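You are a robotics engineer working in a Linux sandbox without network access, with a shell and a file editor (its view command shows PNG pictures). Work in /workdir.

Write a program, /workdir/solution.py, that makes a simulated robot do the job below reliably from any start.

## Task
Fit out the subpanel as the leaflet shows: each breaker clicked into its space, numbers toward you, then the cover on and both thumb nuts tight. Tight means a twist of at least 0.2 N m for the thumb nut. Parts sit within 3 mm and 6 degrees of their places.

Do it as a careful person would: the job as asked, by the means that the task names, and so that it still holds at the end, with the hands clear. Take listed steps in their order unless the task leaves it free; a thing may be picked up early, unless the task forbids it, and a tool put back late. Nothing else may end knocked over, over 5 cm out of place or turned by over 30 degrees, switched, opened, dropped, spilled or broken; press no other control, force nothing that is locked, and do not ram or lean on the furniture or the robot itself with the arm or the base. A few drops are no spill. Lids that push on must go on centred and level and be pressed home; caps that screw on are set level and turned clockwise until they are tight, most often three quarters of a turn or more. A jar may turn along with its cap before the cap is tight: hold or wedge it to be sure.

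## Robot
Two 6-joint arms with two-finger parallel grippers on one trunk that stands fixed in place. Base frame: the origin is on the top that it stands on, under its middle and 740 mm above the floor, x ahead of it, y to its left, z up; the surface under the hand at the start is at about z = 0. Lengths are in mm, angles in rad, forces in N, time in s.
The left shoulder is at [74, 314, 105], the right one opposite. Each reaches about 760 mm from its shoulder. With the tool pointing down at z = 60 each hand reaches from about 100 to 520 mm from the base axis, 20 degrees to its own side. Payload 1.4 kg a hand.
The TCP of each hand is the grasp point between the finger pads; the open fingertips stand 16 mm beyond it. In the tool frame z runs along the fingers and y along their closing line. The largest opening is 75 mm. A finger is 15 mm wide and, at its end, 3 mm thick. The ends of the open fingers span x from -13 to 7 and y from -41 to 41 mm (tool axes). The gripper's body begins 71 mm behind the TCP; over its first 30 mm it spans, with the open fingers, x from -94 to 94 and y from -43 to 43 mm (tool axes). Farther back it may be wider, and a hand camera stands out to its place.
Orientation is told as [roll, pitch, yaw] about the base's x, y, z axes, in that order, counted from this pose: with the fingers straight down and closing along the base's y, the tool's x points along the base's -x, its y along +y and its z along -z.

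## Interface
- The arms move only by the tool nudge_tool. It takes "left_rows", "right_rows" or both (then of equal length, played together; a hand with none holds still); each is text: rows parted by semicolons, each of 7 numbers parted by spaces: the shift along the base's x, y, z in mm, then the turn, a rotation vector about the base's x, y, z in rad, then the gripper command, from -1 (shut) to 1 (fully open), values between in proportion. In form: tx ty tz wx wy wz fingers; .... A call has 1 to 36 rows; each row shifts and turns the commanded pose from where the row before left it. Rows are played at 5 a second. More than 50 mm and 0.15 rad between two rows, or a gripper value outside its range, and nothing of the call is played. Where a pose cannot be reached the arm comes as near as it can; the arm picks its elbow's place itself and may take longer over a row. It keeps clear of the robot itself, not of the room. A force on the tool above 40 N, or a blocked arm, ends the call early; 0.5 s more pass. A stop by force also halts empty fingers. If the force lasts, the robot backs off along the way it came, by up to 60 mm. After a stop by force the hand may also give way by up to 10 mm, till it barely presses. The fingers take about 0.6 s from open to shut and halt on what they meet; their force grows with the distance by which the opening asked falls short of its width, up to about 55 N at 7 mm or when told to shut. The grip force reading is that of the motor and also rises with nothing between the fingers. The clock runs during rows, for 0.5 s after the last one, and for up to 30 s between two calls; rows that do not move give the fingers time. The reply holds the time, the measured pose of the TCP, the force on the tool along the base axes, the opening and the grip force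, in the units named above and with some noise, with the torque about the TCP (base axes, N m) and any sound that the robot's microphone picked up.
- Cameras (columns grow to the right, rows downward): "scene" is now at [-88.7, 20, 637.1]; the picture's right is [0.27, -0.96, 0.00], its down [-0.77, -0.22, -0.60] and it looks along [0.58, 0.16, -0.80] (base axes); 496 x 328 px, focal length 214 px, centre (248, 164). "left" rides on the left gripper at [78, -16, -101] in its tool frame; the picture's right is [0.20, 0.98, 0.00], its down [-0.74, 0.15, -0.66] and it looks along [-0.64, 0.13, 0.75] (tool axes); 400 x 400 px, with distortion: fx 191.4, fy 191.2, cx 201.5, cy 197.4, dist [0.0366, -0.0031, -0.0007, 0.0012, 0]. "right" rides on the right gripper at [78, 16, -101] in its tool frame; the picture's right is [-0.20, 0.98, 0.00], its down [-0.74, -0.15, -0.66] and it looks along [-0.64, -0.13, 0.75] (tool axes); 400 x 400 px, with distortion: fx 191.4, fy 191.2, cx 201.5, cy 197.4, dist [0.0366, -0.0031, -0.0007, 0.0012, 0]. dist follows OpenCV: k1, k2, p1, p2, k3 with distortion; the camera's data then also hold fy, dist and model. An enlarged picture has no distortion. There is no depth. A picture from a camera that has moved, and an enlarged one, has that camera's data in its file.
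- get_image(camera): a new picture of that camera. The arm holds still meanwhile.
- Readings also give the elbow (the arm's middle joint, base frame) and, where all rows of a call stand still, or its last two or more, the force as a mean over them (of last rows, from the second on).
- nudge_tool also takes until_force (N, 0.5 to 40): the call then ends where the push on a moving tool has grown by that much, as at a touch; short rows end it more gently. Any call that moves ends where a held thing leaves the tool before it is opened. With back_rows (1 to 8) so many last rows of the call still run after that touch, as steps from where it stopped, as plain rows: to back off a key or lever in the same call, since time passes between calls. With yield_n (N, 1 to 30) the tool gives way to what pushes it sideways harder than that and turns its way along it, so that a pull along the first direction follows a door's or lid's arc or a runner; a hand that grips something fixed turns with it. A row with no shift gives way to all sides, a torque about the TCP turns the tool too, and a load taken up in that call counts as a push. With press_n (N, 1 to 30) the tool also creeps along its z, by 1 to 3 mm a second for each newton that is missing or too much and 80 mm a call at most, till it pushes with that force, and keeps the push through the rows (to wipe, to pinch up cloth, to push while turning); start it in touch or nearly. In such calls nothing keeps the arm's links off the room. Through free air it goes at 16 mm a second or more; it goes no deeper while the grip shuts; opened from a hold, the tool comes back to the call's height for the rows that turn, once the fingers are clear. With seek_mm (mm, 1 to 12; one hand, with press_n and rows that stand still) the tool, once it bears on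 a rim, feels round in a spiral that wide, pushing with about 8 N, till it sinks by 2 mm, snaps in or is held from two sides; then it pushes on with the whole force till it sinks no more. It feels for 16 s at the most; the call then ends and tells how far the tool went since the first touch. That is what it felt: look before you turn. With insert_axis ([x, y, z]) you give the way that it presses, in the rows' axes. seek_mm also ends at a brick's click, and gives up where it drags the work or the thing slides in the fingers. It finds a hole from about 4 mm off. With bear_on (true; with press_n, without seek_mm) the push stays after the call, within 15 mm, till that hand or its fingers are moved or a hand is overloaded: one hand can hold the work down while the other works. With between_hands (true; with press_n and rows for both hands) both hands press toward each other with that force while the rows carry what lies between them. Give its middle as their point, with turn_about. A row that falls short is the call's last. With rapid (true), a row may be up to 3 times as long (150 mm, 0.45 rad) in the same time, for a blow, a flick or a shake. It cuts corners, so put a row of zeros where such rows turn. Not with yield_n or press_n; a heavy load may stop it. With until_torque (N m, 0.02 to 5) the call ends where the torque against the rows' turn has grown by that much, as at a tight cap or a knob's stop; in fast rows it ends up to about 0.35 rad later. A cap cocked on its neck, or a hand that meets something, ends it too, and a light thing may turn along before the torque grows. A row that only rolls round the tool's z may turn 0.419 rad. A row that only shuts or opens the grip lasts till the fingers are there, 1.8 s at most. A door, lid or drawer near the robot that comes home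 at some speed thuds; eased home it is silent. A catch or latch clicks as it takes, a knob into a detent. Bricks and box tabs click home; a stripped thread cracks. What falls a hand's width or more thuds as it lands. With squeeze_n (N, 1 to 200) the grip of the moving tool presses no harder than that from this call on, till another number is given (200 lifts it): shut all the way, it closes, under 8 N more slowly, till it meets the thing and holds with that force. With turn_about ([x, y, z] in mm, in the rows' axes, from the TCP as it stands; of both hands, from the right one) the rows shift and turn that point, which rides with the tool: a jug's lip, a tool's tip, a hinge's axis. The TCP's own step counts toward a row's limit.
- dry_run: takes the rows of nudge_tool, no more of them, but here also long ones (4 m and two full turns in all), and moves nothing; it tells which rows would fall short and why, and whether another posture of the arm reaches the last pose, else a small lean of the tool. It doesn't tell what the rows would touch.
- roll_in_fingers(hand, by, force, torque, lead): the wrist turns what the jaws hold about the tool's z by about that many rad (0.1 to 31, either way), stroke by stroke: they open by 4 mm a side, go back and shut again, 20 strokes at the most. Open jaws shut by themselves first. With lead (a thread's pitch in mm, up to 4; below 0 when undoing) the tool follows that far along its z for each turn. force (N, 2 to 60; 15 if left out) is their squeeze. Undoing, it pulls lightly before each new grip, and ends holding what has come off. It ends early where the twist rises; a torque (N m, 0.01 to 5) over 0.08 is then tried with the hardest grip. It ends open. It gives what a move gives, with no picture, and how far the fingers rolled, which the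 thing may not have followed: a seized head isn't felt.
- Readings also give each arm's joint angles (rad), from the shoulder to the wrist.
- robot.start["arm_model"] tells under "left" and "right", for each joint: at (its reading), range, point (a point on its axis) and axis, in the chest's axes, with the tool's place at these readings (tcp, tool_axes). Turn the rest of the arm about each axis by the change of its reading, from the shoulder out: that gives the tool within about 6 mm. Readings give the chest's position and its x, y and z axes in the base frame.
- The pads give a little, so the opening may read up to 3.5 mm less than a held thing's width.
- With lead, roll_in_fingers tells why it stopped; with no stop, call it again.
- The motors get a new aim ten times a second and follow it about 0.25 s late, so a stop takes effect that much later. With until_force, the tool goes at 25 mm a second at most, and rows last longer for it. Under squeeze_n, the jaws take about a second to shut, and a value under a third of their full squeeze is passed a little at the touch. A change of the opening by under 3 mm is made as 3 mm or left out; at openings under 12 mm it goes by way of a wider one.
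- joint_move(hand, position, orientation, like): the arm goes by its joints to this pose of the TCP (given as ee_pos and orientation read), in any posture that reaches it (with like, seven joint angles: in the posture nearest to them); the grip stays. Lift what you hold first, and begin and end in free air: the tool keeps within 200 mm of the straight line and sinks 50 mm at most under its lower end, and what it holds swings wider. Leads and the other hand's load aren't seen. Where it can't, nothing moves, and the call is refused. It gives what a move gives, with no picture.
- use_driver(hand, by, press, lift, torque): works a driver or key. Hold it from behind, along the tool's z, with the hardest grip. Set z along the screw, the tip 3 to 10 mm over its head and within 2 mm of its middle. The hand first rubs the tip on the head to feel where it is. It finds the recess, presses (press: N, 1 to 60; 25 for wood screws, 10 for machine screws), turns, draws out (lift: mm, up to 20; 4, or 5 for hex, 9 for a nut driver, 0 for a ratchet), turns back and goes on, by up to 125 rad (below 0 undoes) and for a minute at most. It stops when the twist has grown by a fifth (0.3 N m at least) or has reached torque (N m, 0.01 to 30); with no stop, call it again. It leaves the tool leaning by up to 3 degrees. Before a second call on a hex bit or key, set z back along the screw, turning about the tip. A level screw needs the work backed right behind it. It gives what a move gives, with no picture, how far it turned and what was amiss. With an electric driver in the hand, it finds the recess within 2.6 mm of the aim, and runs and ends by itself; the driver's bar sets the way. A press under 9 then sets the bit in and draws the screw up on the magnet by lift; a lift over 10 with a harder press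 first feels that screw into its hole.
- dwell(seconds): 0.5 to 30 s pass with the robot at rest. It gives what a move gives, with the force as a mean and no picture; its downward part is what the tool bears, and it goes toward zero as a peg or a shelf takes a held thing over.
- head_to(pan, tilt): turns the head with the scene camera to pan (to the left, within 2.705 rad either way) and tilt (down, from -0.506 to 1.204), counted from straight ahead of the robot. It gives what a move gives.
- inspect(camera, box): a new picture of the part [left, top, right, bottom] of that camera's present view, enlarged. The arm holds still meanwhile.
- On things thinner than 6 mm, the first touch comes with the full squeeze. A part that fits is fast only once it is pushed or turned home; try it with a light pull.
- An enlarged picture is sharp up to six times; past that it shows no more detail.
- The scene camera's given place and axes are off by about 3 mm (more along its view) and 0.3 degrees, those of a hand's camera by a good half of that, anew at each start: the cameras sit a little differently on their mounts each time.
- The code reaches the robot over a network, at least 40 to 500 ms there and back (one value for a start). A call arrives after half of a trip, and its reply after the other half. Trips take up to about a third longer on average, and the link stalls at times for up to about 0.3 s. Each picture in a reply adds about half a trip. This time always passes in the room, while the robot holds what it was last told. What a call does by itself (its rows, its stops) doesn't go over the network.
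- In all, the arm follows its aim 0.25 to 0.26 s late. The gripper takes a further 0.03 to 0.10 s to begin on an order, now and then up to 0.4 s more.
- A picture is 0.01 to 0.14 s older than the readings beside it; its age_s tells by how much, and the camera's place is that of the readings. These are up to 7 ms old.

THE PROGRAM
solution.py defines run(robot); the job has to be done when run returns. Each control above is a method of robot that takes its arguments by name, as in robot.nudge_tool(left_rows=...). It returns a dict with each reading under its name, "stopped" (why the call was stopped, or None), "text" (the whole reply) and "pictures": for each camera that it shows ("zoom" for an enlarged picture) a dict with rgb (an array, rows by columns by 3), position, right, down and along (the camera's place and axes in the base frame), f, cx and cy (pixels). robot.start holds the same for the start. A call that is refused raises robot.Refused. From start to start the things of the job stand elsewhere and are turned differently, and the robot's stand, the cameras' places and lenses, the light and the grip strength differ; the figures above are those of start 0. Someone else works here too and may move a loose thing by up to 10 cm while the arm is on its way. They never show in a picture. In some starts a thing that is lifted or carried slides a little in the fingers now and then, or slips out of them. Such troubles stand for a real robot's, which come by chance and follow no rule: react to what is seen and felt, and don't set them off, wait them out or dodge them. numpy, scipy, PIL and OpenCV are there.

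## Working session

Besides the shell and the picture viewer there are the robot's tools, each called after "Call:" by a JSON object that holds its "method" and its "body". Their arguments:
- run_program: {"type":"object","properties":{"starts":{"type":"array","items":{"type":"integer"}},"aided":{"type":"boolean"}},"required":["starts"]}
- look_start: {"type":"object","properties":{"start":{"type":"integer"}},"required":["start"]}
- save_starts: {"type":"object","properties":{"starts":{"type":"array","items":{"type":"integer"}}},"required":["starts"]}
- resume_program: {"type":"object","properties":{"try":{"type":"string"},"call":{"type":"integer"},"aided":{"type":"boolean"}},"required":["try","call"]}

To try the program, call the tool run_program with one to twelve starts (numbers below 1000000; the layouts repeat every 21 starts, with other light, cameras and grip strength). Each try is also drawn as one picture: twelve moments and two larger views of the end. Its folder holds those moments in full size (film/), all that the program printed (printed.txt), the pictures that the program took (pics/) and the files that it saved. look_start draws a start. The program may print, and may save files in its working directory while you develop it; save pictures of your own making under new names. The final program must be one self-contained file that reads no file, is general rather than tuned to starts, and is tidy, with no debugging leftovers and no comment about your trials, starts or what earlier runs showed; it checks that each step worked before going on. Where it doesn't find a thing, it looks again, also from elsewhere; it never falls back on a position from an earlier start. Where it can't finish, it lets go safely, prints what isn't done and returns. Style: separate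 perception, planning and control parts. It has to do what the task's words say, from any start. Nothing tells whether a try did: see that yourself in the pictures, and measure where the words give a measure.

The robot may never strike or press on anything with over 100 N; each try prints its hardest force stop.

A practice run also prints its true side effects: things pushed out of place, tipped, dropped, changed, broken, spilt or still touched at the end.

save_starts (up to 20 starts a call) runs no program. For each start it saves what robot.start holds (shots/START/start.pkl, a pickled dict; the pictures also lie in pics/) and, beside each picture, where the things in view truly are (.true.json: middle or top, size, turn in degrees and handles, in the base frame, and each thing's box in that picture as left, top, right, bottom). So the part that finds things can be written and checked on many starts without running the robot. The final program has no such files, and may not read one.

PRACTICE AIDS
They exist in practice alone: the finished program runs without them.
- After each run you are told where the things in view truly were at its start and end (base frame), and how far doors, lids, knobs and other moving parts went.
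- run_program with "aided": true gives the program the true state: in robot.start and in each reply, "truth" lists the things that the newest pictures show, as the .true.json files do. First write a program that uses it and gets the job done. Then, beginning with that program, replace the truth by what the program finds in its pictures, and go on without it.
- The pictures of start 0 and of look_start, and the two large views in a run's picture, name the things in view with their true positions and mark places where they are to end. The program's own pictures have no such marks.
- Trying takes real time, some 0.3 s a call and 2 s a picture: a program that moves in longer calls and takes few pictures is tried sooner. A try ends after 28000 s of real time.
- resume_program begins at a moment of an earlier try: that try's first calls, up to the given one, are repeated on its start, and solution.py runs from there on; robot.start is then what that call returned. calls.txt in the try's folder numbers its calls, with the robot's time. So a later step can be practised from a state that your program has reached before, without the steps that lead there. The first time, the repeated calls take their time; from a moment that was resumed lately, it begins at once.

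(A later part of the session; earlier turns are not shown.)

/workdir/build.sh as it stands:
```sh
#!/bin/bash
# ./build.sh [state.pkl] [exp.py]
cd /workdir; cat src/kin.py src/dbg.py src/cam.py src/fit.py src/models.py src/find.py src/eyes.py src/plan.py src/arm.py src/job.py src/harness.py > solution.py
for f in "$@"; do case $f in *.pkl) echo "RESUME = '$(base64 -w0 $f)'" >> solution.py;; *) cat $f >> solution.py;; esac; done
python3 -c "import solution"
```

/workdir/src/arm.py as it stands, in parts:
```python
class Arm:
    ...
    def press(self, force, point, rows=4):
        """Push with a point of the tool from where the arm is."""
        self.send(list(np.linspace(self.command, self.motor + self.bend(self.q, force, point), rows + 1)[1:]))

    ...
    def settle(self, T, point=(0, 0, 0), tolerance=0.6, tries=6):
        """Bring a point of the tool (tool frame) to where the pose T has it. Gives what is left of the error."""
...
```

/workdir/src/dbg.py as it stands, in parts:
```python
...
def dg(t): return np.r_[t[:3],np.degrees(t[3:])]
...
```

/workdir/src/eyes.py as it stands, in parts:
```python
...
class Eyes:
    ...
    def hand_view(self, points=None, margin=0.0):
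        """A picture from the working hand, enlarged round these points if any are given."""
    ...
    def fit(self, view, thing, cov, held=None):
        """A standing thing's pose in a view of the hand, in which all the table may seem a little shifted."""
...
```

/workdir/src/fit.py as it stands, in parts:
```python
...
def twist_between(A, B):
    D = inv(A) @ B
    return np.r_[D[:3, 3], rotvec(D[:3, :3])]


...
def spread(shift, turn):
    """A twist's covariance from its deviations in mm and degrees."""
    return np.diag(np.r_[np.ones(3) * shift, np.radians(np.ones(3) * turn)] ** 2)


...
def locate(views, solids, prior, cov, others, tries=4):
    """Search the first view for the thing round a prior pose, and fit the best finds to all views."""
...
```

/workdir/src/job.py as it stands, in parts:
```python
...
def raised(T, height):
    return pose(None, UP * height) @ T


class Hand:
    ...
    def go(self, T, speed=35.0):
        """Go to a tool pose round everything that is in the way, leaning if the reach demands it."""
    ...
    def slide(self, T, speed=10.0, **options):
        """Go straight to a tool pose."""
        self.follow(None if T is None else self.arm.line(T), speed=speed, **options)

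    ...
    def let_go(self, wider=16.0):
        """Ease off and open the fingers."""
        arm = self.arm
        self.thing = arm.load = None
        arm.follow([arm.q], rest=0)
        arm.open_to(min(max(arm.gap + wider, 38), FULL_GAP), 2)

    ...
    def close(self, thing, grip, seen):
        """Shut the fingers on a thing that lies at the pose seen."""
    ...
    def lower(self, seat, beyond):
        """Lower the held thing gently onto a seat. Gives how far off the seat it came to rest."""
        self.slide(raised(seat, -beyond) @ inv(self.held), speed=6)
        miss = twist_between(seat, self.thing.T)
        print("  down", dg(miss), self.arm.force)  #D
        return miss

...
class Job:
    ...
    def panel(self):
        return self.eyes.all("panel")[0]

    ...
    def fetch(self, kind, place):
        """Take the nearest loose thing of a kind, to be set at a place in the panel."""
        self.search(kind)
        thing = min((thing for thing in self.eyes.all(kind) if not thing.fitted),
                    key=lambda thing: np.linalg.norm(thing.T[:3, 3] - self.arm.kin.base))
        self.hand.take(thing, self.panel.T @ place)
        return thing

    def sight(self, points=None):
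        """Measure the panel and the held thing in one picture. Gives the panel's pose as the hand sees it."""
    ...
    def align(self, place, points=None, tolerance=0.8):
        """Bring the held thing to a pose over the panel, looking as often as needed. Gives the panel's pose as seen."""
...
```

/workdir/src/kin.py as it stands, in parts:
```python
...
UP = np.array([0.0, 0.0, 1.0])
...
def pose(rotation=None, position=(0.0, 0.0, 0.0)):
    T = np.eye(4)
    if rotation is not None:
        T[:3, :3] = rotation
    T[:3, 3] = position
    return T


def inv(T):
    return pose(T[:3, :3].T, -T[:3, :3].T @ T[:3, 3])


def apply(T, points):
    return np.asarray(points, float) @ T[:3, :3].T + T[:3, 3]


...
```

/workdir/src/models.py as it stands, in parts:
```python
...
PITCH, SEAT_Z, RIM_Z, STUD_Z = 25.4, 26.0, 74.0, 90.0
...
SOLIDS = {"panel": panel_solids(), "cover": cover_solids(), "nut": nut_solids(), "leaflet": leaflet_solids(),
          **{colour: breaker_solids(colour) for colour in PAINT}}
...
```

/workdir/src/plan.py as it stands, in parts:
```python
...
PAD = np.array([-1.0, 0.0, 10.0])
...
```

```bash
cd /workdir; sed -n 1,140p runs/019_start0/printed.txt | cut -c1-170
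```

```text
=== finding the parts  t=0
found panel [408. 124.] -140
leaflet [ 598.3 -111.2] -151 2.26 0.25 194
leaflet [ 564.4 -123.9] -126 2.52 0.92 158
leaflet [ 565.8 -124.2] -126 2.52 0.92 158
found leaflet [ 548. -160.] -123
found cover [765. 300.] -136
found green [137. -17.] -157
found red [564. 315.] -172
found red [240.   1.] -139
found blue [563. 505.] -154
found blue [ 115. -202.] -153
found yellow [661. 541.] -104
found white [463. 414.] -151
found nut [272. -70.] 9
found nut [ 164. -104.] 6
panel 0.81 516 [ -5.6 -15.4  -1.9  -3.5  -0.6  -2.6]
panel 0.84 602 [ 3.4  0.5  1.1 -0.1 -0.9 -0.5]
=== the green breaker in space 1  t=20
move green A0.2 None
look green 0.82 406 True [-1.8  1.9  3.   0.9 -0.2 -0.1]
   turned 0.59
move green A0.2 None
grasp green [ 0.  -0.7 -0.2] [-1.1  0.4  1.4]
lifted 43.7 [-0.5 -0.1 -4.6] lag [ -1.4 -24.1 -24.7  13.5   7.9  -4.8]
in hand 0.88 418 [ 2.3 -0.5 -0.3 -0.   0.1 -0.2]
  off [-2.9  0.6  0.4]
panel 0.89 346 [ 2.1  1.8 -0.5  0.  -0.3 -0.2]
in hand 0.79 178 [-0.2 -0.1 -0.3 -0.1  0.   0.1]
panel 0.77 482 [ 0.3  0.3 -0.5  0.  -0.1 -0.1]
in hand 0.75 238 [-0.2 -0.3 -0.1 -0.2  0.2  0.2]
panel 0.76 461 [-0.5  0.7  0.4  0.1  0.  -0. ]
in hand 0.7 227 [-0.4 -0.   0.2 -0.2  0.5  0.2]
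  aligned [ 0.4 -0.6 -0.1 -0.4  0.7  0.2]
  down [-0.9  0.2 -0.6  0.1  0.2 -0.1] [ 6.6 -1.9  3.4]
  press 14 [-0.7 -0.5  2.8 -0.  -0.2  0.2] [ 1.8 -0.1 13. ]
   REPLY {'heard': 'snap'}
  press 20 [-1.3  0.3  4.  -0.2 -0.4  0.2] [ 0.1 -0.9 18.9]
=== the red breaker in space 3  t=58
move red A0.2 None
look red 0.69 401 True [ 2.8  1.1  1.   0.7 -0.1 -0.4]
   turned 0.55
move red A0.2 None
grasp red [-0.2  0.3 -0.6] [ 0.9 -0.5  4. ]
lifted 43.4 [ 1.   1.3 -3.6] lag [  4.8 -21.  -25.4  14.9  10.4  -3.5]
in hand 0.83 359 [ 1.7 -0.4 -2.7  0.3 -0.4 -0.1]
  off [-1.3  0.7  3.7]
panel 0.81 393 [ 0.9  0.3 -0.   0.1 -0.1 -0.1]
in hand 0.74 123 [-0.   0.1 -0.  -0.   0.1  0. ]
panel 0.74 611 [ 0.2  0.6  0.   0.1 -0.  -0.1]
in hand 0.67 206 [ 1.8  1.  -3.9  0.8 -0.1 -0.4]
panel 0.75 599 [-0.5 -0.4 -0.1 -0.1 -0.  -0. ]
in hand 0.65 191 [-0.2 -0.4 -0.6 -0.3 -0.2  0.2]
  aligned [ 0.4  0.  -0.7  0.1 -0.6 -0. ]
  down [-0.5  0.6  1.1  0.2  0.1 -0.1] [ 5.8 -2.2  4.9]
  press 14 [ 1.7  0.5  1.7 -0.3  0.2  0.2] [ 1.3 -0.1 12.3]
  press 20 [ 2.1  1.   2.4 -0.4  0.3  0.2] [-1.4  1.5 18.3]
  press 25 [ 2.9  2.1  4.5 -0.8  0.4  0.3] [-0.8  0.6 23.4]
  press 30 [ 3.8  2.5  8.6 -1.4  0.7  0.3] [ 1.1 -0.4 28.4]
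  press 34 [ 4.   2.7  9.1 -1.5  0.8  0.4] [-3.2  2.4 31.9]
  press 36 [ 3.9  2.6  9.3 -1.5  0.8  0.4] [-1.2  0.2 35.1]
  press 36 [ 4.   2.8  9.3 -1.5  0.8  0.4] [-2.4  1.4 33.9]
   REPLY {'stopped': 'stopped in row 1 (left hand): the arm was blocked (hand on something outside); the commanded pose is now the measured one'}
panel 0.76 617 [-0.4 -0.4 -0.1 -0.2  0.  -0.1]
in hand 0.67 172 [ 0.9  0.6 -1.1  1.5  1.5 -0.7]
panel 0.79 604 [-0.7 -0.5  0.3  0.1  0.1 -0.1]
in hand 0.67 166 [-0.1  0.4  0.5  0.3  0.6 -0. ]
  aligned [ 0.3  0.5  0.1 -0.1  0.8  0. ]
  down [ 0.6  1.1 -1.2  0.2 -0.2  0. ] [ 7.5 -3.4  3.7]
  press 14 [ 1.8 -0.   2.9 -0.2  0.5  0.1] [-1.   1.2 11.3]
  press 20 [ 2.   0.1  3.4 -0.3  0.6  0.1] [-0.7 -0.1 18.5]
  press 25 [ 3.4  1.4  4.8 -0.7  0.8  0.2] [ 0.7  0.7 23. ]
  press 30 [ 4.3  1.6  8.8 -1.2  1.1  0.3] [ 1.  -0.3 26.9]
  press 34 [ 4.7  1.8  9.4 -1.3  1.2  0.3] [-1.5  0.2 32.3]
  press 36 [ 4.9  1.3  9.4 -1.3  1.1  0.3] [ 0.8  1.  34.8]
  press 36 [ 4.9  1.3  9.4 -1.3  1.1  0.3] [ 0.6 -0.8 36.3]
panel 0.76 623 [-0.9 -0.1 -0.2 -0.   0.1  0.1]
in hand 0.67 173 [ 1.4  1.2 -1.9  1.8  1.1 -0.6]
panel 0.78 604 [-1.  -0.2 -0.3  0.   0.1  0.1]
in hand 0.65 166 [0.  0.6 0.5 0.5 0.5 0. ]
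  aligned [ 0.7  0.2  0.6 -0.1  0.7 -0.1]
  down [ 0.1  1.4 -0.2  0.4 -0.   0. ] [ 5.2 -3.   3.1]
  press 14 [ 3.1 -1.   1.6  0.2  0.6 -0. ] [-0.3  0.3 10.4]
  press 20 [ 3.7 -0.6  2.4  0.   0.8  0.2] [ 1.  -1.1 20. ]
  press 25 [ 4.  -0.3  2.9 -0.   0.8  0.4] [-1.3  0.9 24.1]
  press 30 [ 6.3  0.6  8.1 -0.8  1.3  0.6] [-0.4  0.1 27.6]
  press 34 [ 6.5  0.8  8.5 -0.9  1.3  0.7] [ 2.7 -0.7 33.9]
  press 36 [ 6.7  0.6  8.8 -0.9  1.3  0.6] [ 0.5  0.7 36. ]
   REPLY {'stopped': 'stopped in row 3 (left hand): the arm was blocked (hand on something outside); the commanded pose is now the measured one'}
  press 36 [ 4.2 -1.9  0.4  0.5  0.6  0.4] [ 1.1 -0.1  3.1]
panel 0.76 622 [-1.   0.1  0.1 -0.1  0.  -0. ]
in hand 0.64 169 [ 1.9  0.6 -1.8  1.6  0.6 -0.9]
panel 0.78 604 [-1.6 -0.1  0.1  0.1  0.2  0.2]
in hand 0.64 165 [ 0.1  0.3  0.6  0.2  0.4 -0.2]
  aligned [ 0.8  0.6  0.4 -0.4  0.2 -0.4]
panel 0.78 617 [-2.  -0.8 -0.  -0.   0.   0.3]
in hand 0.66 164 [-0.2 -0.1  0.3 -0.1  0.5 -0.1]
  aligned [ 0.8  0.8  0.9 -0.2  0.4 -0.2]
panel 0.78 615 [-2.  -1.3 -0.1 -0.1  0.2  0.1]
in hand 0.68 162 [-0.7 -0.3  0.4 -0.3  1.   0.2]
  aligned [ 0.2  0.6  0.1 -0.2  0.5  0.2]
  down [ 0.9  1.4 -0.8  0.4 -0.2  0.1] [ 6.4 -4.4  3.2]
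  press 14 [ 4.  -1.8  1.8  0.2  0.8  0. ] [-1.3 -0.1 10.8]
  press 20 [ 5.  -1.8  2.7 -0.   1.  -0.1] [-0.4  0.3 18.3]
  press 25 [ 5.9 -0.7  4.3 -0.3  1.1  0. ] [ 0.6 -0.7 23.6]
  press 30 [ 6.9 -0.4  8.4 -0.9  1.5  0.1] [ 0.  -0.9 29.5]
  press 34 [ 7.1 -0.3  8.9 -1.   1.5  0.1] [-0.6 -0.3 33.3]
  press 36 [ 7.6 -0.4  9.  -1.   1.6  0.1] [-1.1  0.  35.2]
   REPLY {'stopped': 'stopped in row 1 (left hand): the arm was blocked (hand on something outside); the commanded pose is now the measured one'}
  press 36 [ 5.4 -2.9  0.5  0.4  1.  -0.1] [-0.1 -0.3  2.5]
Trouble with the red breaker in space 3: the red breaker doesn't click into its space.
in hand 0.87 316 [ 0.2 -0.5 -0.1  0.4  4.6 -0.1]
=== the red breaker in space 3  t=208
move red A0.2 None
look red 0.78 404 True [-0.5 -1.2 -2.5 -0.3  0.6  0.1]
   turned 0.62
move red A0.2 None
grasp red [0.4 0.1 0. ] [-0.2 -0.1  2.1]
lifted 43.4 [-1.1 -0.1 -3.4] lag [  3.9 -24.4 -21.8  11.8  -6.8  -6.3]
in hand 0.83 321 [-0.4 -0.5 -0.2  0.1 -0.2 -0.2]
  off [ 0.8  0.6 -0.2]
panel 0.83 417 [ 0.4 -0.4 -0.2  0.  -0.   0.1]
in hand 0.78 107 [-0.3 -0.1 -0.3 -0.1  0.4  0.2]
panel 0.75 605 [ 0.3  0.9  0.2  0.1 -0.  -0. ]
in hand 0.76 178 [0.1 0.1 0.1 0.2 0.  0.2]
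panel 0.76 584 [ 0.1 -0.3  0.1 -0.  -0.  -0. ]
in hand 0.69 163 [-0.1 -0.1  0.  -0.1  0.1  0.1]
  aligned [-0.   1.1  0.3  0.2  0.   0.1]
panel 0.75 615 [ 0.8 -0.2 -0.1 -0.1 -0.1 -0.1]
in hand 0.68 161 [ 0.1  0.   0.   0.  -0.   0. ]
  aligned [-0.3 -0.6  0.1 -0.1  0.1 -0.2]
  down [-0.5  0.5 -0.   0.2  0.1 -0.3] [ 6.4 -2.8  3.2]
  press 14 [ 1.9 -0.4  2.1  0.1  0.6  0.4] [-1.7 -0.1 11.1]
  press 20 [ 2.3 -0.2  3.  -0.1  0.7  0.4] [-3.   0.6 17.1]
  press 25 [ 2.8  0.3  3.8 -0.3  0.8  0.4] [-1.9  0.9 23.9]
  press 30 [ 4.3  1.4  8.9 -1.   1.3  0.5] [-1.4 -0.6 26.5]
  press 34 [ 4.5  1.6  9.5 -1.1  1.3  0.5] [-2.   0.1 30.8]
   REPLY {'stopped': 'stopped in row 3 (left hand): the arm was blocked (hand on something outside); the commanded pose is now the measured one'}
  press 36 [ 2.5 -1.1  1.2  0.3  0.9  0.4] [-1.   0.1  2.7]
  press 36 [ 4.8  1.6  8.9 -1.   1.4  0.6] [ 2.2  1.4 31.8]
```

```bash
cd /workdir; grep -E "===|press|down|snap|aligned|Trouble" runs/019_start14/printed.txt | cut -c1-150
```

```text
=== finding the parts  t=0
=== the green breaker in space 1  t=22
Trouble with the green breaker in space 1: the green is no longer where it was.
=== the green breaker in space 1  t=41
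  aligned [ 1.1 -0.8 -0.2 -0.   0.1  0.4]
  aligned [ 0.3  0.3  0.5 -0.2  0.4 -0.3]
  down [-0.9  0.1  0.1 -0.  -0.   0.1] [1.6 0.8 5.9]
  press 14 [-0.  -0.1  3.4  0.  -0.2  0. ] [ 1.2  0.5 12.8]
  press 20 [ 0.4  0.1  4.5 -0.  -0.1  0. ] [-1.  -1.7 18.1]
   REPLY {'heard': 'snap'}
  press 25 [ 0.8  1.1  6.8 -0.3 -0.1  0.1] [ 0.2  0.2 23.6]
=== the red breaker in space 3  t=128
  aligned [ 2.1 -1.2 -3.6 -0.3 -0.5 -0.3]
  aligned [ 0.3  0.3  0.6  0.1 -0.  -0. ]
  down [-0.5 -0.1 -1.1  0.1  0.1  0.1] [ 0.3 -0.4  5.4]
  press 14 [ 2.   1.1  4.  -0.1  0.2 -0.1] [-0.2 -1.  12. ]
  press 20 [ 2.9  1.5  4.7 -0.2  0.5 -0. ] [ 2.7  1.2 20.5]
  press 25 [ 4.2  2.6  6.5 -0.5  0.7  0. ] [ 0.7  0.2 24.5]
  press 30 [ 4.6  3.1  9.4 -0.9  1.   0. ] [ 1.8  0.9 26.9]
  press 34 [ 4.2  3.6 11.  -1.1  1.2 -0.1] [ 1.2  0.2 32.7]
   REPLY {'heard': 'snap'}
  press 36 [ 2.2  3.5 12.  -1.1  0.6 -0.2] [ 0.6 -0.1 35.3]
=== the blue breaker in space 4  t=200
  aligned [ 0.5  0.3 -1.  -0.1 -0.6 -0.1]
  down [ 0.8  0.1 -1.  -0.2 -0.1  0. ] [ 0.9 -0.6  5.6]
  press 14 [-3.7 -1.3  4.1  0.5 -0.9  0.1] [ 0.9 -0.9 11.5]
  press 20 [-5.3 -1.6  4.9  0.7 -1.2 -0. ] [ 0.2  0.9 18.9]
  press 25 [-6.7 -3.6  8.6  1.4 -1.5  0. ] [-0.2  0.4 20.8]
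  press 30 [-7.2 -3.5 10.6  1.7 -1.7  0.1] [ 0.8  1.  27.7]
  press 34 [-7.5 -3.8 11.1  1.7 -1.7  0.1] [-1.3  0.3 33. ]
   REPLY {'heard': 'snap'}
  press 36 [-7.2 -3.8 12.1  1.8 -1.7  0.2] [-0.8  1.3 33. ]
=== the white breaker in space 5  t=264
Trouble with the white breaker in space 5: the white is no longer where it was.
=== the white breaker in space 5  t=272
  aligned [ 0.5  0.   0.5 -0.1 -0.1 -0.2]
  down [-1.1  0.4  0.1  0.3  0.3  0.1] [1.4 1.7 7. ]
   REPLY {'heard': 'snap'}
  press 14 [ 0.7  0.5  3.1 -0.  -0.3 -0. ] [ 2.3  1.7 13.5]
=== the red breaker in space 6  t=354
  aligned [-0.3  0.2  0.7  0.  -0.1 -0.4]
  down [-0.5 -0.5 -0.8 -0.1 -0.1 -0.2] [ 1.1 -0.2  7.1]
  press 14 [ 3.2  1.6  3.8 -0.3  0.8  0. ] [-0.1 -0.4 10.5]
  press 20 [ 3.1  2.   4.5 -0.3  0.9  0.2] [ 0.6  0.7 17.7]
  press 25 [ 3.6  2.6  5.6 -0.5  0.9  0.3] [-0.5  0.3 23.4]
  press 30 [ 4.6  3.7  8.2 -1.   1.2  0.3] [ 3.3  0.2 27.8]
  press 34 [ 4.9  3.7  9.9 -1.2  1.3  0.4] [ 1.8 -1.4 31. ]
  press 36 [ 4.8  3.7 10.2 -1.2  1.3  0.3] [ 2.1 -0.4 33.7]
  press 36 [ 4.8  3.8 10.2 -1.2  1.3  0.3] [ 2.7 -0.6 35.9]
  aligned [-1.7  0.1  1.1  0.1  2.   0.5]
  aligned [-0.8  0.8 -0.7  0.3  0.8  0.1]
  aligned [ 0.5  0.4 -0.9  0.3  0.1  0.1]
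  down [-0.8  0.2 -1.   0.4 -0.  -0.1] [-1.1  0.7  4.8]
  press 14 [ 0.7  2.8  3.5 -0.1  0.2  0. ] [ 1.   0.  10.5]
  press 20 [ 1.3  3.3  4.6 -0.2  0.5 -0.1] [ 1.1 -0.9 18.2]
  press 25 [ 1.7  4.   5.8 -0.4  0.6 -0.1] [ 0.6  0.3 22.1]
  press 30 [ 2.7  5.5  8.3 -0.9  0.9 -0.1] [ 2.9  1.2 27.6]
  press 34 [ 2.8  5.2  9.9 -1.1  1.  -0.1] [ 2.5 -0.2 31.6]
  press 36 [ 2.9  5.4 10.3 -1.2  1.  -0.1] [ 2.7  1.4 34.8]
  press 36 [ 2.7  5.3 10.4 -1.1  1.  -0.1] [ 2.2 -0.2 35.1]
  aligned [-1.8  0.7  1.4  0.7  1.2  0. ]
  aligned [-1.7 -0.1  0.2 -0.   0.9 -0. ]
  aligned [ 0.4  0.7  0.1  0.1  0.4 -0.3]
  down [-0.6  1.   1.1  0.3  0.2  0.2] [ 0.6 -0.5  5.7]
  press 14 [ 1.7  1.3  2.7  0.3  0.  -0.2] [ 0.5  0.1 11.1]
  press 20 [ 2.   1.6  3.6  0.3  0.3 -0.2] [ 2.8 -0.4 18.6]
  press 25 [ 2.8  3.4  5.4 -0.2  0.5 -0.3] [ 0.7 -0.6 22.7]
  press 30 [ 3.3  3.5  7.7 -0.5  0.7 -0.2] [ 2.6  1.  28. ]
  press 34 [ 3.4  3.5  8.8 -0.7  0.8 -0.2] [ 1.8 -1.2 31.7]
  press 36 [ 3.2  3.6  9.3 -0.7  0.8 -0.2] [ 0.9 -0.9 34.5]
  press 36 [ 3.2  3.7  9.4 -0.8  0.8 -0.2] [ 0.7 -0.1 33.5]
  aligned [-1.8  0.4  0.5  0.6  1.7 -0.1]
  aligned [-1.5  1.1  1.7  0.1  0.5  0.1]
  aligned [-0.6  1.   0.9  0.4  0.3  0. ]
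  down [ 2.  -3.1 14.   0.7  0.   0.3] [-0.7  1.  16.8]
Trouble with the red breaker in space 6: the red breaker doesn't click into its space.
=== the red breaker in space 6  t=538
  aligned [ 0.2  0.7  0.1  0.4 -0.1 -0.1]
  down [ 0.4 -0.5 -0.1  0.3 -0.1 -0.1] [ 0.7 -0.3  6.3]
  press 14 [ 1.6 -1.4  2.4  0.3  0.3 -0. ] [ 1.3 -0.3 11.7]
   REPLY {'heard': 'snap'}
  press 20 [ 1.5 -1.6  4.3  0.3  0.1  0. ] [ 0.  -1.8 17.1]
=== the yellow breaker in space 7  t=593
Trouble with the yellow breaker in space 7: the arm was stopped.
    raise Trouble("the arm was stopped")
<run_path>.Trouble: the arm was stopped
    raise Trouble("the arm was stopped")
<run_path>.Trouble: the arm was stopped
```

```bash
cd /workdir; for s in 0 2 10; do echo START $s; grep -E "===|press|down|snap|pop|Trouble|  off" runs/014_start$s/printed.txt | cut -c1-110 | head -75; done; ls runs/019_start0/*.pkl runs/019_start14/*.pkl
```

```text
START 0
=== finding the parts  t=0
=== the green breaker in space 1  t=18
  down [-0.7  0.5  0.4  0.4  0.3 -0.2] [ 8.3 -2.4  1.2]
  press 14 [-0.3 -0.2 -2.   0.3  0.2 -0.1] [ 4.6 -1.1 15.7] []
   REPLY {'heard': 'snap'}
  press 19 [-0.7 -0.8 -3.6  0.1  0.3  0. ] [ 2.9 -1.3 20.5] ['snap']
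=== the red breaker in space 3  t=62
  down [-0.6 -0.  -0.1  0.1  0.2  0.4] [ 5.5 -3.3  2.8]
  press 14 [-0.6 -0.3 -1.3 -0.   0.2  0.4] [-0.7 -1.4 12.3] []
  press 19 [-0.3 -0.7 -2.  -0.2  0.1  0.4] [ 1.7 -1.1 18.3] []
   REPLY {'heard': 'snap'}
  press 24 [-0.1 -1.  -3.4 -0.2  0.1  0.2] [-0.8  1.  23. ] ['snap']
   REPLY {'heard': 'pop'}
   REPLY {'heard': 'snap'}
   REPLY {'heard': 'pop'}
  down [ 1.   1.4  0.1  0.8 -0.  -0.3] [ 6.4 -4.8  2.6]
  press 14 [ 1.4  0.8 -1.3  0.5 -0.2 -0.4] [ 2.6 -1.3 14.1] []
   REPLY {'heard': 'snap'}
  press 19 [ 1.1  0.6 -2.4  0.4 -0.1 -0.2] [-0.2  0.9 18. ] ['snap']
=== the blue breaker in space 4  t=125
  down [ 1.   0.9  2.9  0.2  0.1 -0.5] [ 2.  -0.5  5.8]
  press 14 [ 3.3 -0.9  1.  -0.3 -0.4 -0.5] [-1.   0.8 13.1] []
  press 19 [ 3.6 -1.3  0.5 -0.5 -0.5 -0.6] [-2.5  1.9 17.3] []
  press 24 [ 4.8 -3.1 -1.1 -0.8 -0.7 -0.6] [-1.8  1.4 21.9] []
   REPLY {'heard': 'snap'}
  press 29 [ 6.9 -4.2 -6.6 -1.5 -1.4 -0.9] [ 0.4  1.  25.1] ['snap']
=== the white breaker in space 5  t=199
  down [-0.3  0.9  0.1  0.3 -0.1 -0. ] [ 5.4 -1.9  1.5]
  press 14 [-1.   0.5 -1.3  0.  -0.  -0. ] [ 1.3 -0.8 12.8] []
  press 19 [-1.2  0.1 -1.6 -0.1  0.  -0.1] [-2.1  0.1 16.7] []
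   REPLY {'heard': 'snap'}
  press 24 [-1.1 -0.3 -3.1 -0.3 -0.1 -0.1] [-4.8  1.1 21.2] ['snap']
=== the red breaker in space 6  t=243
  down [-0.2  0.1 -0.3  0.1  0.1  0.1] [ 3.1 -4.2  2.2]
  press 14 [-0.1 -0.6 -0.7  0.1  0.1 -0. ] [ 0.  -0.1 11.6] []
  press 19 [ 0.2 -1.6 -1.8 -0.2 -0.   0.1] [ 0.6  0.3 17. ] []
   REPLY {'heard': 'snap'}
  press 24 [ 0.8 -3.8 -4.5 -0.7 -0.2 -0. ] [-0.7  0.9 21.4] ['snap']
=== the yellow breaker in space 7  t=286
Trouble with the yellow breaker in space 7: it slipped out of the fingers.
=== the yellow breaker in space 7  t=342
  down [-0.2  0.5  1.4  0.2  0.1 -0.1] [ 5.4 -1.7  1.9]
  press 14 [-1.  -0.  -0.2  0.1  0.3 -0. ] [ 1.6 -0.9 12.8] []
  press 19 [-1.2 -0.3 -0.6 -0.   0.3 -0.1] [ 2.3 -1.9 19.6] []
   REPLY {'heard': 'snap'}
  press 24 [-1.  -1.2 -2.3 -0.2  0.3 -0.1] [-1.3  0.2 23.2] ['snap']
=== the blue breaker in space 8  t=387
  down [-0.3  0.7  0.8  0.4  0.1 -0.2] [ 5.6 -3.4  2.3]
   REPLY {'heard': 'snap'}
  press 14 [-2.2  0.3 -1.8  0.1  0.5 -0.3] [-1.3  1.5 12.7] ['snap']
=== the cover  t=467
  down [-0.1  0.2  2.9  0.3  0.3  0.2] [ 6.3 -3.3  1.4]
START 2
=== finding the parts  t=0
=== the green breaker in space 1  t=17
  down [-0.9 -0.3 -0.6 -0.1  0.3 -0.1] [1.9 0.9 2.1]
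  press 14 [-2.  -1.5 -2.5 -0.5  0.5 -0. ] [-2.  -0.3 10.6] []
  press 19 [-2.1 -1.6 -3.3 -0.6  0.4 -0. ] [-1.4 -0.1 16.2] []
   REPLY {'heard': 'snap'}
  press 24 [-1.3 -2.7 -5.  -0.8  0.2 -0.2] [-2.9  0.4 21.3] ['snap']
=== the red breaker in space 3  t=92
  down [ 0.6 -0.4 -1.   0.1 -0.2  0.1] [ 0.8 -0.4  5.4]
  press 14 [ 2.6 -1.8 -2.5 -0.2 -0.6  0.1] [-0.4 -0.2 11.5] []
   REPLY {'heard': 'snap'}
  press 19 [ 3.4 -2.4 -4.2 -0.4 -0.9  0.1] [ 1.9 -1.4 18.2] ['snap']
=== the blue breaker in space 4  t=135
  down [-1.  -0.2  1.9  0.2  0.2  0.2] [2.4 0.1 5.9]
  press 14 [-1.5 -1.   0.4 -0.1  0.3  0.2] [ 1.7 -0.5 13.5] []
  press 19 [-1.6 -1.2 -0.5 -0.1  0.3  0.1] [-0.4 -0.2 17.4] []
  press 24 [-1.9 -1.4 -2.5 -0.1  0.4  0. ] [-0.7 -1.3 19.9] []
  press 29 [-1.  -3.  -5.4 -0.4  0.2  0. ] [ 1.1 -0.4 27.1] []
  press 34 [-0.8 -3.8 -9.3 -0.9 -0.   0.1] [ 1.4  0.2 31.7] []
   REPLY {'heard': 'pop'}
  down [-0.4  0.7 -0.1  0.3  0.2  0.2] [ 0.2 -0.1  4.7]
  press 14 [-1.3 -0.2 -1.4  0.1  0.4  0.2] [ 1.5 -0.9 15. ] []
   REPLY {'heard': 'snap, snap'}
  press 19 [-1.7 -0.7 -3.6  0.   0.6  0.2] [ 0.7  0.6 17.5] ['snap', 'snap']
=== the white breaker in space 5  t=203
  down [-0.6  0.2  7.6  0.4  0.2 -0.1] [ 1.  -1.  10.3]
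  down [-0.5  0.5  7.   0.5  0.2  0.2] [ 1.1 -0.7 10.4]
  press 14 [-0.  -0.3  6.   0.2  0.1  0.1] [ 2.  -1.4 14.5] []
  press 19 [ 0.7 -1.1  5.1  0.1 -0.1  0. ] [ 1.1 -1.2 17.4] []
  press 24 [ 1.5 -3.3  2.9 -0.4 -0.3  0. ] [-0.2 -0.8 22.4] []
  press 29 [ 1.9 -4.4 -0.9 -1.  -0.5  0. ] [ 1.7 -2.  26.6] []
  press 34 [ 2.4 -4.4 -1.5 -1.1 -0.6  0. ] [ 0.6 -0.2 32.5] []
   REPLY {'heard': 'pop'}
  down [-0.3 -0.6  6.2  0.   0.2 -0.3] [ 2.4 -0.8  9.7]
  press 14 [-0.1 -1.2  5.4 -0.1  0.1 -0.3] [ 1.9 -1.2 13.2] []
  press 19 [ 0.3 -1.9  4.6 -0.2  0.  -0.3] [-1.3 -0.7 16.5] []
   REPLY {'heard': 'snap'}
  press 24 [ 0.8 -3.3  1.5 -0.5 -0.1 -0.3] [ 0.1 -0.9 20.6] ['snap']
=== the red breaker in space 6  t=269
  down [-1.  -0.5  0.3 -0.   0.3  0.1] [ 0.7 -2.4  6. ]
  press 14 [-1.7 -1.5 -1.4 -0.3  0.4  0.2] [-0.2 -1.  11.8] []
   REPLY {'heard': 'snap'}
  press 19 [-1.8 -1.7 -2.6 -0.4  0.5  0.8] [-2.   0.  16.8] ['snap']
=== the yellow breaker in space 7  t=309
   REPLY {'heard': 'pop'}
  down [-0.9  0.7  3.   0.4  0.1  0.1] [ 1.8 -0.2  7.2]
  press 14 [-1.6 -0.2  2.1  0.1  0.3  0. ] [-0.7 -0.7 12.5] []
  press 19 [-1.7 -0.4  1.2 -0.   0.3 -0. ] [ 0.2 -0.8 17.9] []
   REPLY {'heard': 'snap'}
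  press 24 [-1.7 -0.8  0.4  0.   0.3 -0.1] [-1.2 -0.3 23.3] ['snap']
=== the blue breaker in space 8  t=392
  down [-0.5  0.7  3.9  0.4  0.2 -0.3] [ 0.6 -1.6  7.8]
  press 14 [-1.8 -0.8  1.7  0.1  0.6  0.2] [ 0.5 -1.7 13.4] []
   REPLY {'heard': 'snap'}
  press 19 [-1.7 -0.8 -0.3 -0.   0.7  1. ] [ 0.8 -3.  17.7] ['snap']
=== the cover  t=475
Trouble with the cover: the panel isn't where it was.
=== the cover  t=570
Trouble with the cover: the panel isn't where it was.
=== the cover  t=603
Trouble with the cover: the panel isn't where it was.
=== the cover  t=639
Trouble with the cover: the panel isn't where it was.
=== the cover  t=674
Trouble with the cover: the panel isn't where it was.
=== the cover  t=708
Trouble with the cover: the panel isn't where it was.
START 10
=== finding the parts  t=0
=== the green breaker in space 1  t=16
  down [-0.9  0.6 -1.7  0.1  0.2  0.1] [1.3 1.1 1.7]
  press 14 [-2.5 -0.4 -3.  -0.3  0.5  0.1] [ 1.1  0.2 11.2] []
  press 19 [-2.7 -0.3 -3.6 -0.2  0.6  0.1] [ 1.1  0.4 15.5] []
  press 24 [-2.5 -0.8 -4.7 -0.4  0.5  0.1] [-0.7  0.2 20.4] []
   REPLY {'heard': 'snap'}
  press 29 [-1.6 -1.9 -7.2 -0.6  0.3  0. ] [ 0.6  0.6 26.1] ['snap']
=== the red breaker in space 3  t=101
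  down [-0.7  0.8  1.1  0.2  0.2  0.2] [1.6 0.8 6.7]
  press 14 [-0.9 -0.1 -0.2 -0.1  0.2  0.3] [-0.8 -0.1 10.2] []
  press 19 [-1.3 -1.  -1.2 -0.3  0.4  0.7] [-0.1 -1.2 15.7] []
  press 24 [-2.4 -2.2 -3.2 -0.6  0.7  1.5] [-0.8 -3.8 20.8] []
  press 29 [-0.6 -3.7 -5.9 -1.1  0.3  1.7] [-0.4 -1.6 24.9] []
  press 34 [-0.  -3.9 -8.3 -1.4  0.   2. ] [ 0.4 -1.1 30.1] []
  down [-1.7 -0.2  1.   0.2  0.6 -0.1] [ 4.4 -1.   2. ]
  press 14 [-2.1 -1.3 -0.6 -0.1  0.7 -0.1] [-1.  -1.2  9.3] []
  press 19 [-1.9 -1.2 -1.7 -0.2  0.6 -0. ] [-1.6  1.  15.7] []
  press 24 [-2.  -1.4 -2.4 -0.2  0.7 -0. ] [-1.4 -0.4 21. ] []
  press 29 [-0.3 -3.  -5.3 -0.7  0.2 -0. ] [-1.8  0.2 24.8] []
  press 34 [ 0.2 -3.5 -7.9 -1.  -0.   0.1] [-2.8  0.1 29.4] []
  down [-1.2  0.6  2.   0.1  0.4 -0. ] [ 2.6 -0.6  7.2]
  press 14 [-1.1 -0.3  0.6 -0.4  0.4 -0. ] [-0.1 -1.1 10.3] []
  press 19 [-1.1 -1.6 -0.8 -0.8  0.6  0.2] [-0.4 -1.5 16.4] []
  press 24 [-1.5 -2.2 -1.7 -1.2  0.8  0.3] [ 0.3 -1.3 23.7] []
  press 29 [ 0.2 -3.3 -4.7 -1.7  0.5  0.4] [-0.9 -1.2 25.2] []
  press 34 [ 0.9 -3.6 -7.2 -2.   0.2  0.4] [-1.8 -1.7 30.9] []
  down [-0.3  0.5  2.  -0.  -0.1  0.2] [1.9 0.  6.8]
  press 14 [-0.7  0.4  1.  -0.1 -0.   0.1] [-2.3 -0.3 10.3] []
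  press 19 [-0.4  0.  -0.1 -0.2 -0.1  0. ] [-0.9 -0.2 15.9] []
  press 24 [-0.4  0.4 -0.8 -0.1  0.  -0.2] [-1.1 -0.4 22.2] []
  press 29 [ 1.4 -0.9 -3.8 -0.6 -0.4 -0.2] [-1.9  0.5 24.4] []
  press 34 [ 1.8 -1.6 -6.3 -0.8 -0.6 -0.3] [-4.8  0.5 28.3] []
  down [-1.1  1.3  1.5  0.2  0.2  0.1] [5.8 0.2 2.6]
  press 14 [-1.1  0.3 -1.6 -0.3  0.5  0.4] [-1.3 -0.1 10.6] []
  press 19 [-1.4 -0.4 -2.9 -0.7  0.6  0.8] [-0.8 -1.  15.3] []
  press 24 [-1.2 -0.4 -3.8 -0.8  0.6  1. ] [-1.1  0.1 21.3] []
  press 29 [ 0.1 -1.6 -6.  -1.2  0.3  1. ] [-0.8 -0.6 25. ] []
  press 34 [ 0.6 -2.4 -8.8 -1.6 -0.   1.1] [-0.5 -0.6 30.9] []
Trouble with the red breaker in space 3: the red breaker doesn't go into its space.
=== the red breaker in space 3  t=234
  down [0.1 0.3 6.8 0.3 0.2 0.2] [ 1.4  0.6 10.6]
  press 14 [ 0.4 -0.4  6.2  0.1  0.2  0.2] [-1.3  0.9 11.6] []
  press 19 [ 0.7 -0.3  5.4  0.   0.2  0.1] [-1.8  1.3 15.2] []
  press 24 [ 0.6 -0.3  4.9 -0.   0.3 -0. ] [-0.4  0.2 22.3] []
  press 29 [ 2.7 -1.9  1.7 -0.4 -0.1 -0.2] [-1.5  0.4 26.2] []
  press 34 [ 2.7 -2.2 -1.3 -0.6 -0.2 -0.3] [-0.9  0.3 29.8] []
  down [ 0.  -0.1  6.9  0.2  0.3 -0.1] [ 2.3 -0.9 11.4]
  press 14 [-0.2 -0.3  6.   0.2  0.3 -0. ] [-0.1  0.5 11.5] []
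  press 19 [ 0.3  0.1  5.7  0.1  0.4 -0.2] [-0.4  0.  16. ] []
  press 24 [ 0.7 -0.2  4.8 -0.1  0.2 -0.2] [-2.2  0.  19.8] []
  press 29 [ 0.8 -2.3  1.4 -1.   0.4  0.5] [-1.4 -2.1 24.8] []
  press 34 [ 2.2 -4.4 -4.1 -2.3  0.4  1.4] [-1.7 -2.3 27.3] []
  down [-0.8  0.9  7.6  0.3  0.3  0.2] [ 3.1 -1.5 11.2]
  down [ 1.3 -1.7 13.   0.3  0.3 -0. ] [ 1.1  0.9 14. ]
  down [-1.7  1.4  8.   0.4  0.6  0.3] [ 3.4 -1.2 11.8]
Trouble with the red breaker in space 3: the red breaker doesn't go into its space.
=== the red breaker in space 3  t=360
  down [-1.2  1.1  4.7  0.1  0.1 -0.1] [ 3.6 -0.8  9.5]
  press 14 [-0.9  0.3  3.6 -0.2  0.1 -0.1] [-1.2 -0.1 11.5] []
  press 19 [-1.4 -0.4  2.4 -0.6  0.3  0.1] [-0.1 -1.6 14.6] []
  press 24 [-1.  -1.4  0.3 -1.1  0.4  0.5] [-3.5 -0.5 20.2] []
  press 29 [ 1.2 -2.3 -1.9 -1.5  0.2  0.4] [ 0.5  0.2 25.9] []
  press 34 [ 1.7 -2.9 -4.8 -1.9 -0.2  0.4] [-0.3  0.  29.2] []
  down [-0.6 -0.   3.3  0.   0.2  0.3] [ 4.  -0.5  3.1]
  press 14 [-0.5 -0.6  1.  -0.4  0.3  0.5] [-1.7 -1.9  9.1] []
  press 19 [-0.3 -1.5 -0.6 -0.9  0.5  1. ] [-1.8 -1.2 16.3] []
  press 24 [-0.  -1.4 -2.1 -1.4  0.6  1.5] [-1.  -1.7 19.6] []
  press 29 [ 1.1 -1.6 -5.1 -1.7  0.3  1.5] [-2.8  1.5 24. ] []
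  press 34 [ 2.3 -2.7 -7.6 -2.1 -0.1  1.6] [-3.2  0.4 28.9] []
  down [-0.7 -0.   3.3  0.   0.2 -0.2] [ 1.8 -1.   7. ]
  press 14 [ 0.1 -0.7  1.5 -0.4  0.2  0. ] [-1.4 -0.4  9.7] []
  press 19 [-0.3 -0.7  0.3 -0.8  0.4  0.5] [ 0.3 -0.8 14.6] []
  press 24 [ 0.6 -1.  -1.5 -1.2  0.4  0.7] [-1.5 -1.  21.2] []
  press 29 [ 2.4 -2.4 -4.3 -1.7 -0.   0.7] [-1.8 -0.3 24.5] []
runs/019_start0/state_step1_17.pkl
runs/019_start0/state_step2_44.pkl
runs/019_start14/state_step1_17.pkl
runs/019_start14/state_step2_84.pkl
runs/019_start14/state_step3_126.pkl
runs/019_start14/state_step4_159.pkl
runs/019_start14/state_step5_225.pkl
runs/019_start14/state_step6_375.pkl
```

```bash
cd /workdir; cat > exp.py <<'EOF'
def EXPERIMENT(job):
    hand, arm, eyes = job.hand, job.arm, job.eyes
    place = pose(None, ((3 - 4.5) * PITCH, 0, SEAT_Z))
    breaker = job.fetch("red", place)
    grip = hand.grip
    print("tip in breaker", apply(grip.T, grip.tip), grip.T[:3,0])
    aside = pose(None, (11, 0, 0))
    hand.go(raised(job.panel.T @ aside @ place, 88) @ inv(hand.held))
    hand.go(raised(job.sight() @ aside @ place, 28) @ inv(hand.held), speed=15)
    region = apply(place, [(x, y, z) for x in (-45, 45) for y in (-66, 66) for z in (0, 80)])
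    def measure(tag):
        view = eyes.hand_view(apply(job.panel.T, region), 10)
        breaker.T = job.panel.T @ place
        f = eyes.fit(view, job.panel, spread(3, 1), breaker)
        P = f.T
        others = [(SOLIDS[t.kind], P @ inv(job.panel.T) @ t.T) for t in eyes.things if t is not breaker] + view.robot
        B = locate([view], SOLIDS["red"], P @ place, spread(1, 1.5), lambda _: others)
        print("EXP", tag, "%.2f %.2f" % (f.support, B.support), "brk", dg(twist_between(P @ place, B.T)), "tip", apply(inv(P @ place) @ arm.pose(), grip.tip), arm.force, arm.snaps, arm.pops)
    for mode, x, dx in (("open", 7.5, 0), ("open", 0, 0), ("open", -4, 0), ("shut", None, 0), ("open", 0, 1.2), ("open", 0, -0.8), ("open", 3, 0)):
        print("EXP ----", mode, x, dx)
        seat = job.align(raised(place @ pose(None, (dx, 0, 0)), 20), region) @ place
        miss = hand.lower(seat @ pose(None, (dx, 0, 0)), 3)
        measure("down")
        before = arm.snaps
        if mode == "open":
            hand.let_go(6)
            measure("let go")
            tool = seat @ pose(None, (x - apply(grip.T, grip.tip)[0], 0, 0)) @ grip.T
            hand.slide(raised(tool, 3), speed=5)
            arm.settle(raised(tool, 3), grip.tip, tolerance=0.8)
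            hand.slide(raised(tool, -3), speed=5)
        for force in (8, 14, 20, 25, 30, 35):
            if arm.snaps == before:
                arm.press(-force * UP, grip.tip, 3)
                measure("press %d" % force)
        for force in (10, 0):
            arm.press(-force * UP, grip.tip, 2)
        measure("eased")
        if mode == "open":
            hand.slide(raised(seat @ grip.T, 2), speed=5)
            arm.settle(raised(seat @ grip.T, 0.5), PAD, tolerance=1.0)
            hand.close(breaker, grip, seat)
        pops = arm.pops
        for force in (10, 20, 28, 35):
            if arm.snaps > before and arm.pops == pops:
                arm.press(force * UP, PAD, 3)
                print("EXP pull", force, arm.force, arm.pops)
        hand.slide(raised(seat, 24) @ inv(hand.held))
EOF
./build.sh runs/019_start0/state_step2_44.pkl exp.py && echo ok
```

```text
ok
```

Call:
{"method": "resume_program", "body": {"try": "019_start0", "call": 44}}

```text
start 0: the program ran to its end; ended at 365 s after 244 calls; force stops 0; side effects: sub breaker is still touched; picture: runs/020_start0/film.png
truly, at the start (base frame, mm): kitchen subpanel middle [411.0, 128.0, 45.0], turned -140.0 degrees; panel cover middle [769.0, 305.0, 11.0], turned -136.0 degrees; green double breaker middle [140.0, -14.0, 36.0], turned -157.0 degrees; red breaker middle [570.0, 318.0, 36.0], turned -173.0 degrees; blue breaker middle [118.0, -198.0, 36.0], turned -153.0 degrees; white breaker middle [466.0, 418.0, 36.0], turned -154.0 degrees; red breaker middle [243.0, 4.0, 36.0], turned -139.0 degrees; yellow breaker middle [668.0, 547.0, 36.0], turned -106.0 degrees; blue breaker middle [568.0, 510.0, 36.0], turned -159.0 degrees; thumb nut middle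 [274.0, -66.0, 8.0], turned -143.0 degrees; thumb nut middle [167.0, -100.0, 8.0], turned -165.0 degrees; subpanel leaflet middle [551.0, -157.0, 133.0], turned -123.0 degrees
truly, at the end (base frame, mm): kitchen subpanel middle [412.0, 128.0, 45.0], turned -140.0 degrees; panel cover middle [769.0, 305.0, 11.0], turned -136.0 degrees; green double breaker middle [470.0, 177.0, 62.0], turned -140.0 degrees; red breaker middle [570.0, 318.0, 36.0], turned -173.0 degrees; blue breaker middle [118.0, -198.0, 36.0], turned -153.0 degrees; white breaker middle [466.0, 418.0, 36.0], turned -154.0 degrees; red breaker middle [440.0, 152.0, 85.0], turned -140.0 degrees; yellow breaker middle [668.0, 547.0, 36.0], turned -106.0 degrees; thumb nut middle [274.0, -66.0, 8.0], turned -143.0 degrees; thumb nut middle [167.0, -100.0, 8.0], turned -165.0 degrees; subpanel leaflet middle [551.0, -157.0, 133.0], turned -123.0 degrees
0.8
panel 0.75 582 [ 0.1 -0.1 -0.3 -0.3 -0.2 -0. ]
in hand 0.69 155 [-1.3  0.5  0.3  1.   0.9 -1. ]
panel 0.76 613 [ 0.4  0.  -0.2  0.1  0.  -0.1]
in hand 0.71 160 [-0.5 -0.4 -0.1 -0.4  0.3 -0.1]
  aligned [-0.5 -1.2 -1.2 -1.  -0.1 -0. ]
panel 0.77 615 [ 0.2  0.1  0.3  0.2  0.  -0.1]
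in hand 0.71 168 [-0.2 -0.2 -0.  -0.1  0.2  0.2]
  aligned [-1.   1.3  0.4  0.1  0.5  0.4]
panel 0.77 621 [ 0.1  0.9  0.3  0.1 -0.1  0. ]
in hand 0.72 171 [ 0.1  0.2  0.   0.2 -0.  -0.1]
  aligned [-0.6  0.8  1.7  0.6  0.6 -0.2]
  down [ 0.1 -0.2 -1.   0.1  0.1  0.1] [ 0.3 -1.1  4.4]
EXP down 0.79 0.68 brk [-0.3  0.3  0.3  0.6 -0.4 -0.1] tip [ 7.1  0.3 47.8] [ 0.3 -1.1  4.4] 5 4
EXP let go 0.77 0.75 brk [ 0.1  0.3  0.4  0.6  0.4 -0.6] tip [ 7.2  1.2 47.3] [-2.2  0.1  2.6] 5 4
EXP press 8 0.79 0.65 brk [-0.5  0.8  0.9  1.1 -0.4 -0.4] tip [-0.5  0.3 47.3] [ 2.1 -0.6  8.2] 5 4
EXP press 14 0.78 0.65 brk [-0.3  0.4  0.4  0.9  0.  -0.2] tip [ 0.3  0.3 46.9] [-0.4  0.  12.2] 5 4
   REPLY {'heard': 'snap'}
EXP press 20 0.78 0.68 brk [-0.3  0.7 -0.3  0.6 -0.2 -0.2] tip [ 0.   0.6 46. ] [ 1.8 -0.5 19.7] 6 4
EXP eased 0.78 0.64 brk [-0.4  0.8 -0.2  0.7 -0.5 -0.3] tip [-0.4  0.7 46.2] [ 0.2 -0.5  3.1] 6 4
EXP pull 10 [ 2.3 -0.4 -7. ] 4
   REPLY {'heard': 'pop'}
EXP pull 20 [-1.9  0.9 -4.1] 5
EXP ---- open 3 0
panel 0.77 614 [-0.5 -0.3 -0.3 -0.1 -0.   0. ]
in hand 0.7 167 [-0.1 -0.4 -1.   0.1  0.4  0.1]
panel 0.76 608 [-0.1  0.2  0.6  0.1  0.   0. ]
in hand 0.7 168 [-0.3 -0.2 -0.1 -0.1  0.2  0.2]
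  aligned [-0.3 -0.7 -1.3 -0.7  0.5  0.2]
  down [-1.8 -0.2 -0.6  0.   0.5  0. ] [ 6.1 -3.1  1.6]
EXP down 0.78 0.66 brk [-0.4  0.7  0.3  0.4 -0.1 -0.1] tip [ 7.4  0.9 50. ] [ 6.1 -3.1  1.6] 6 5
EXP let go 0.77 0.68 brk [-0.   0.1  0.6 -0.  -0.   0.3] tip [ 6.9  1.2 50.1] [ 4.6 -2.3  0.6] 6 5
EXP press 8 0.76 0.63 brk [-0.2  0.7  0.5  0.5 -0.1 -0.4] tip [ 3.6 -0.1 47.3] [ 1.9 -0.9  8.7] 6 5
EXP press 14 0.78 0.67 brk [ 0.4  0.2 -0.1  0.2  1.7 -0.1] tip [ 5.3 -0.3 46.2] [ 1.4 -0.6 14.9] 6 5
EXP press 20 0.77 0.70 brk [ 0.4  0.3 -0.1  0.4  2.2 -0. ] tip [ 5.8 -0.3 46.2] [-1.1  0.8 19.2] 6 5
EXP press 25 0.77 0.68 brk [ 0.4  0.2 -0.1  0.2  2.1  0.1] tip [ 5.8 -0.3 46.1] [-1.7  1.8 24.3] 6 5
   REPLY {'heard': 'snap'}
EXP press 30 0.75 0.70 brk [ 0.   0.7 -0.3  0.6 -0.2 -0.3] tip [ 3.3 -0.4 45.8] [ 1.6 -0.2 29.6] 7 5
EXP eased 0.77 0.67 brk [-0.2  0.5 -0.2  0.5 -0.6  0.1] tip [ 2.8 -0.4 46.2] [-0.9  0.6  3.8] 7 5
EXP pull 10 [-1.8  1.5 -7.7] 5
   REPLY {'heard': 'pop'}
EXP pull 20 [ 0.6  0.3 -6.9] 6
```

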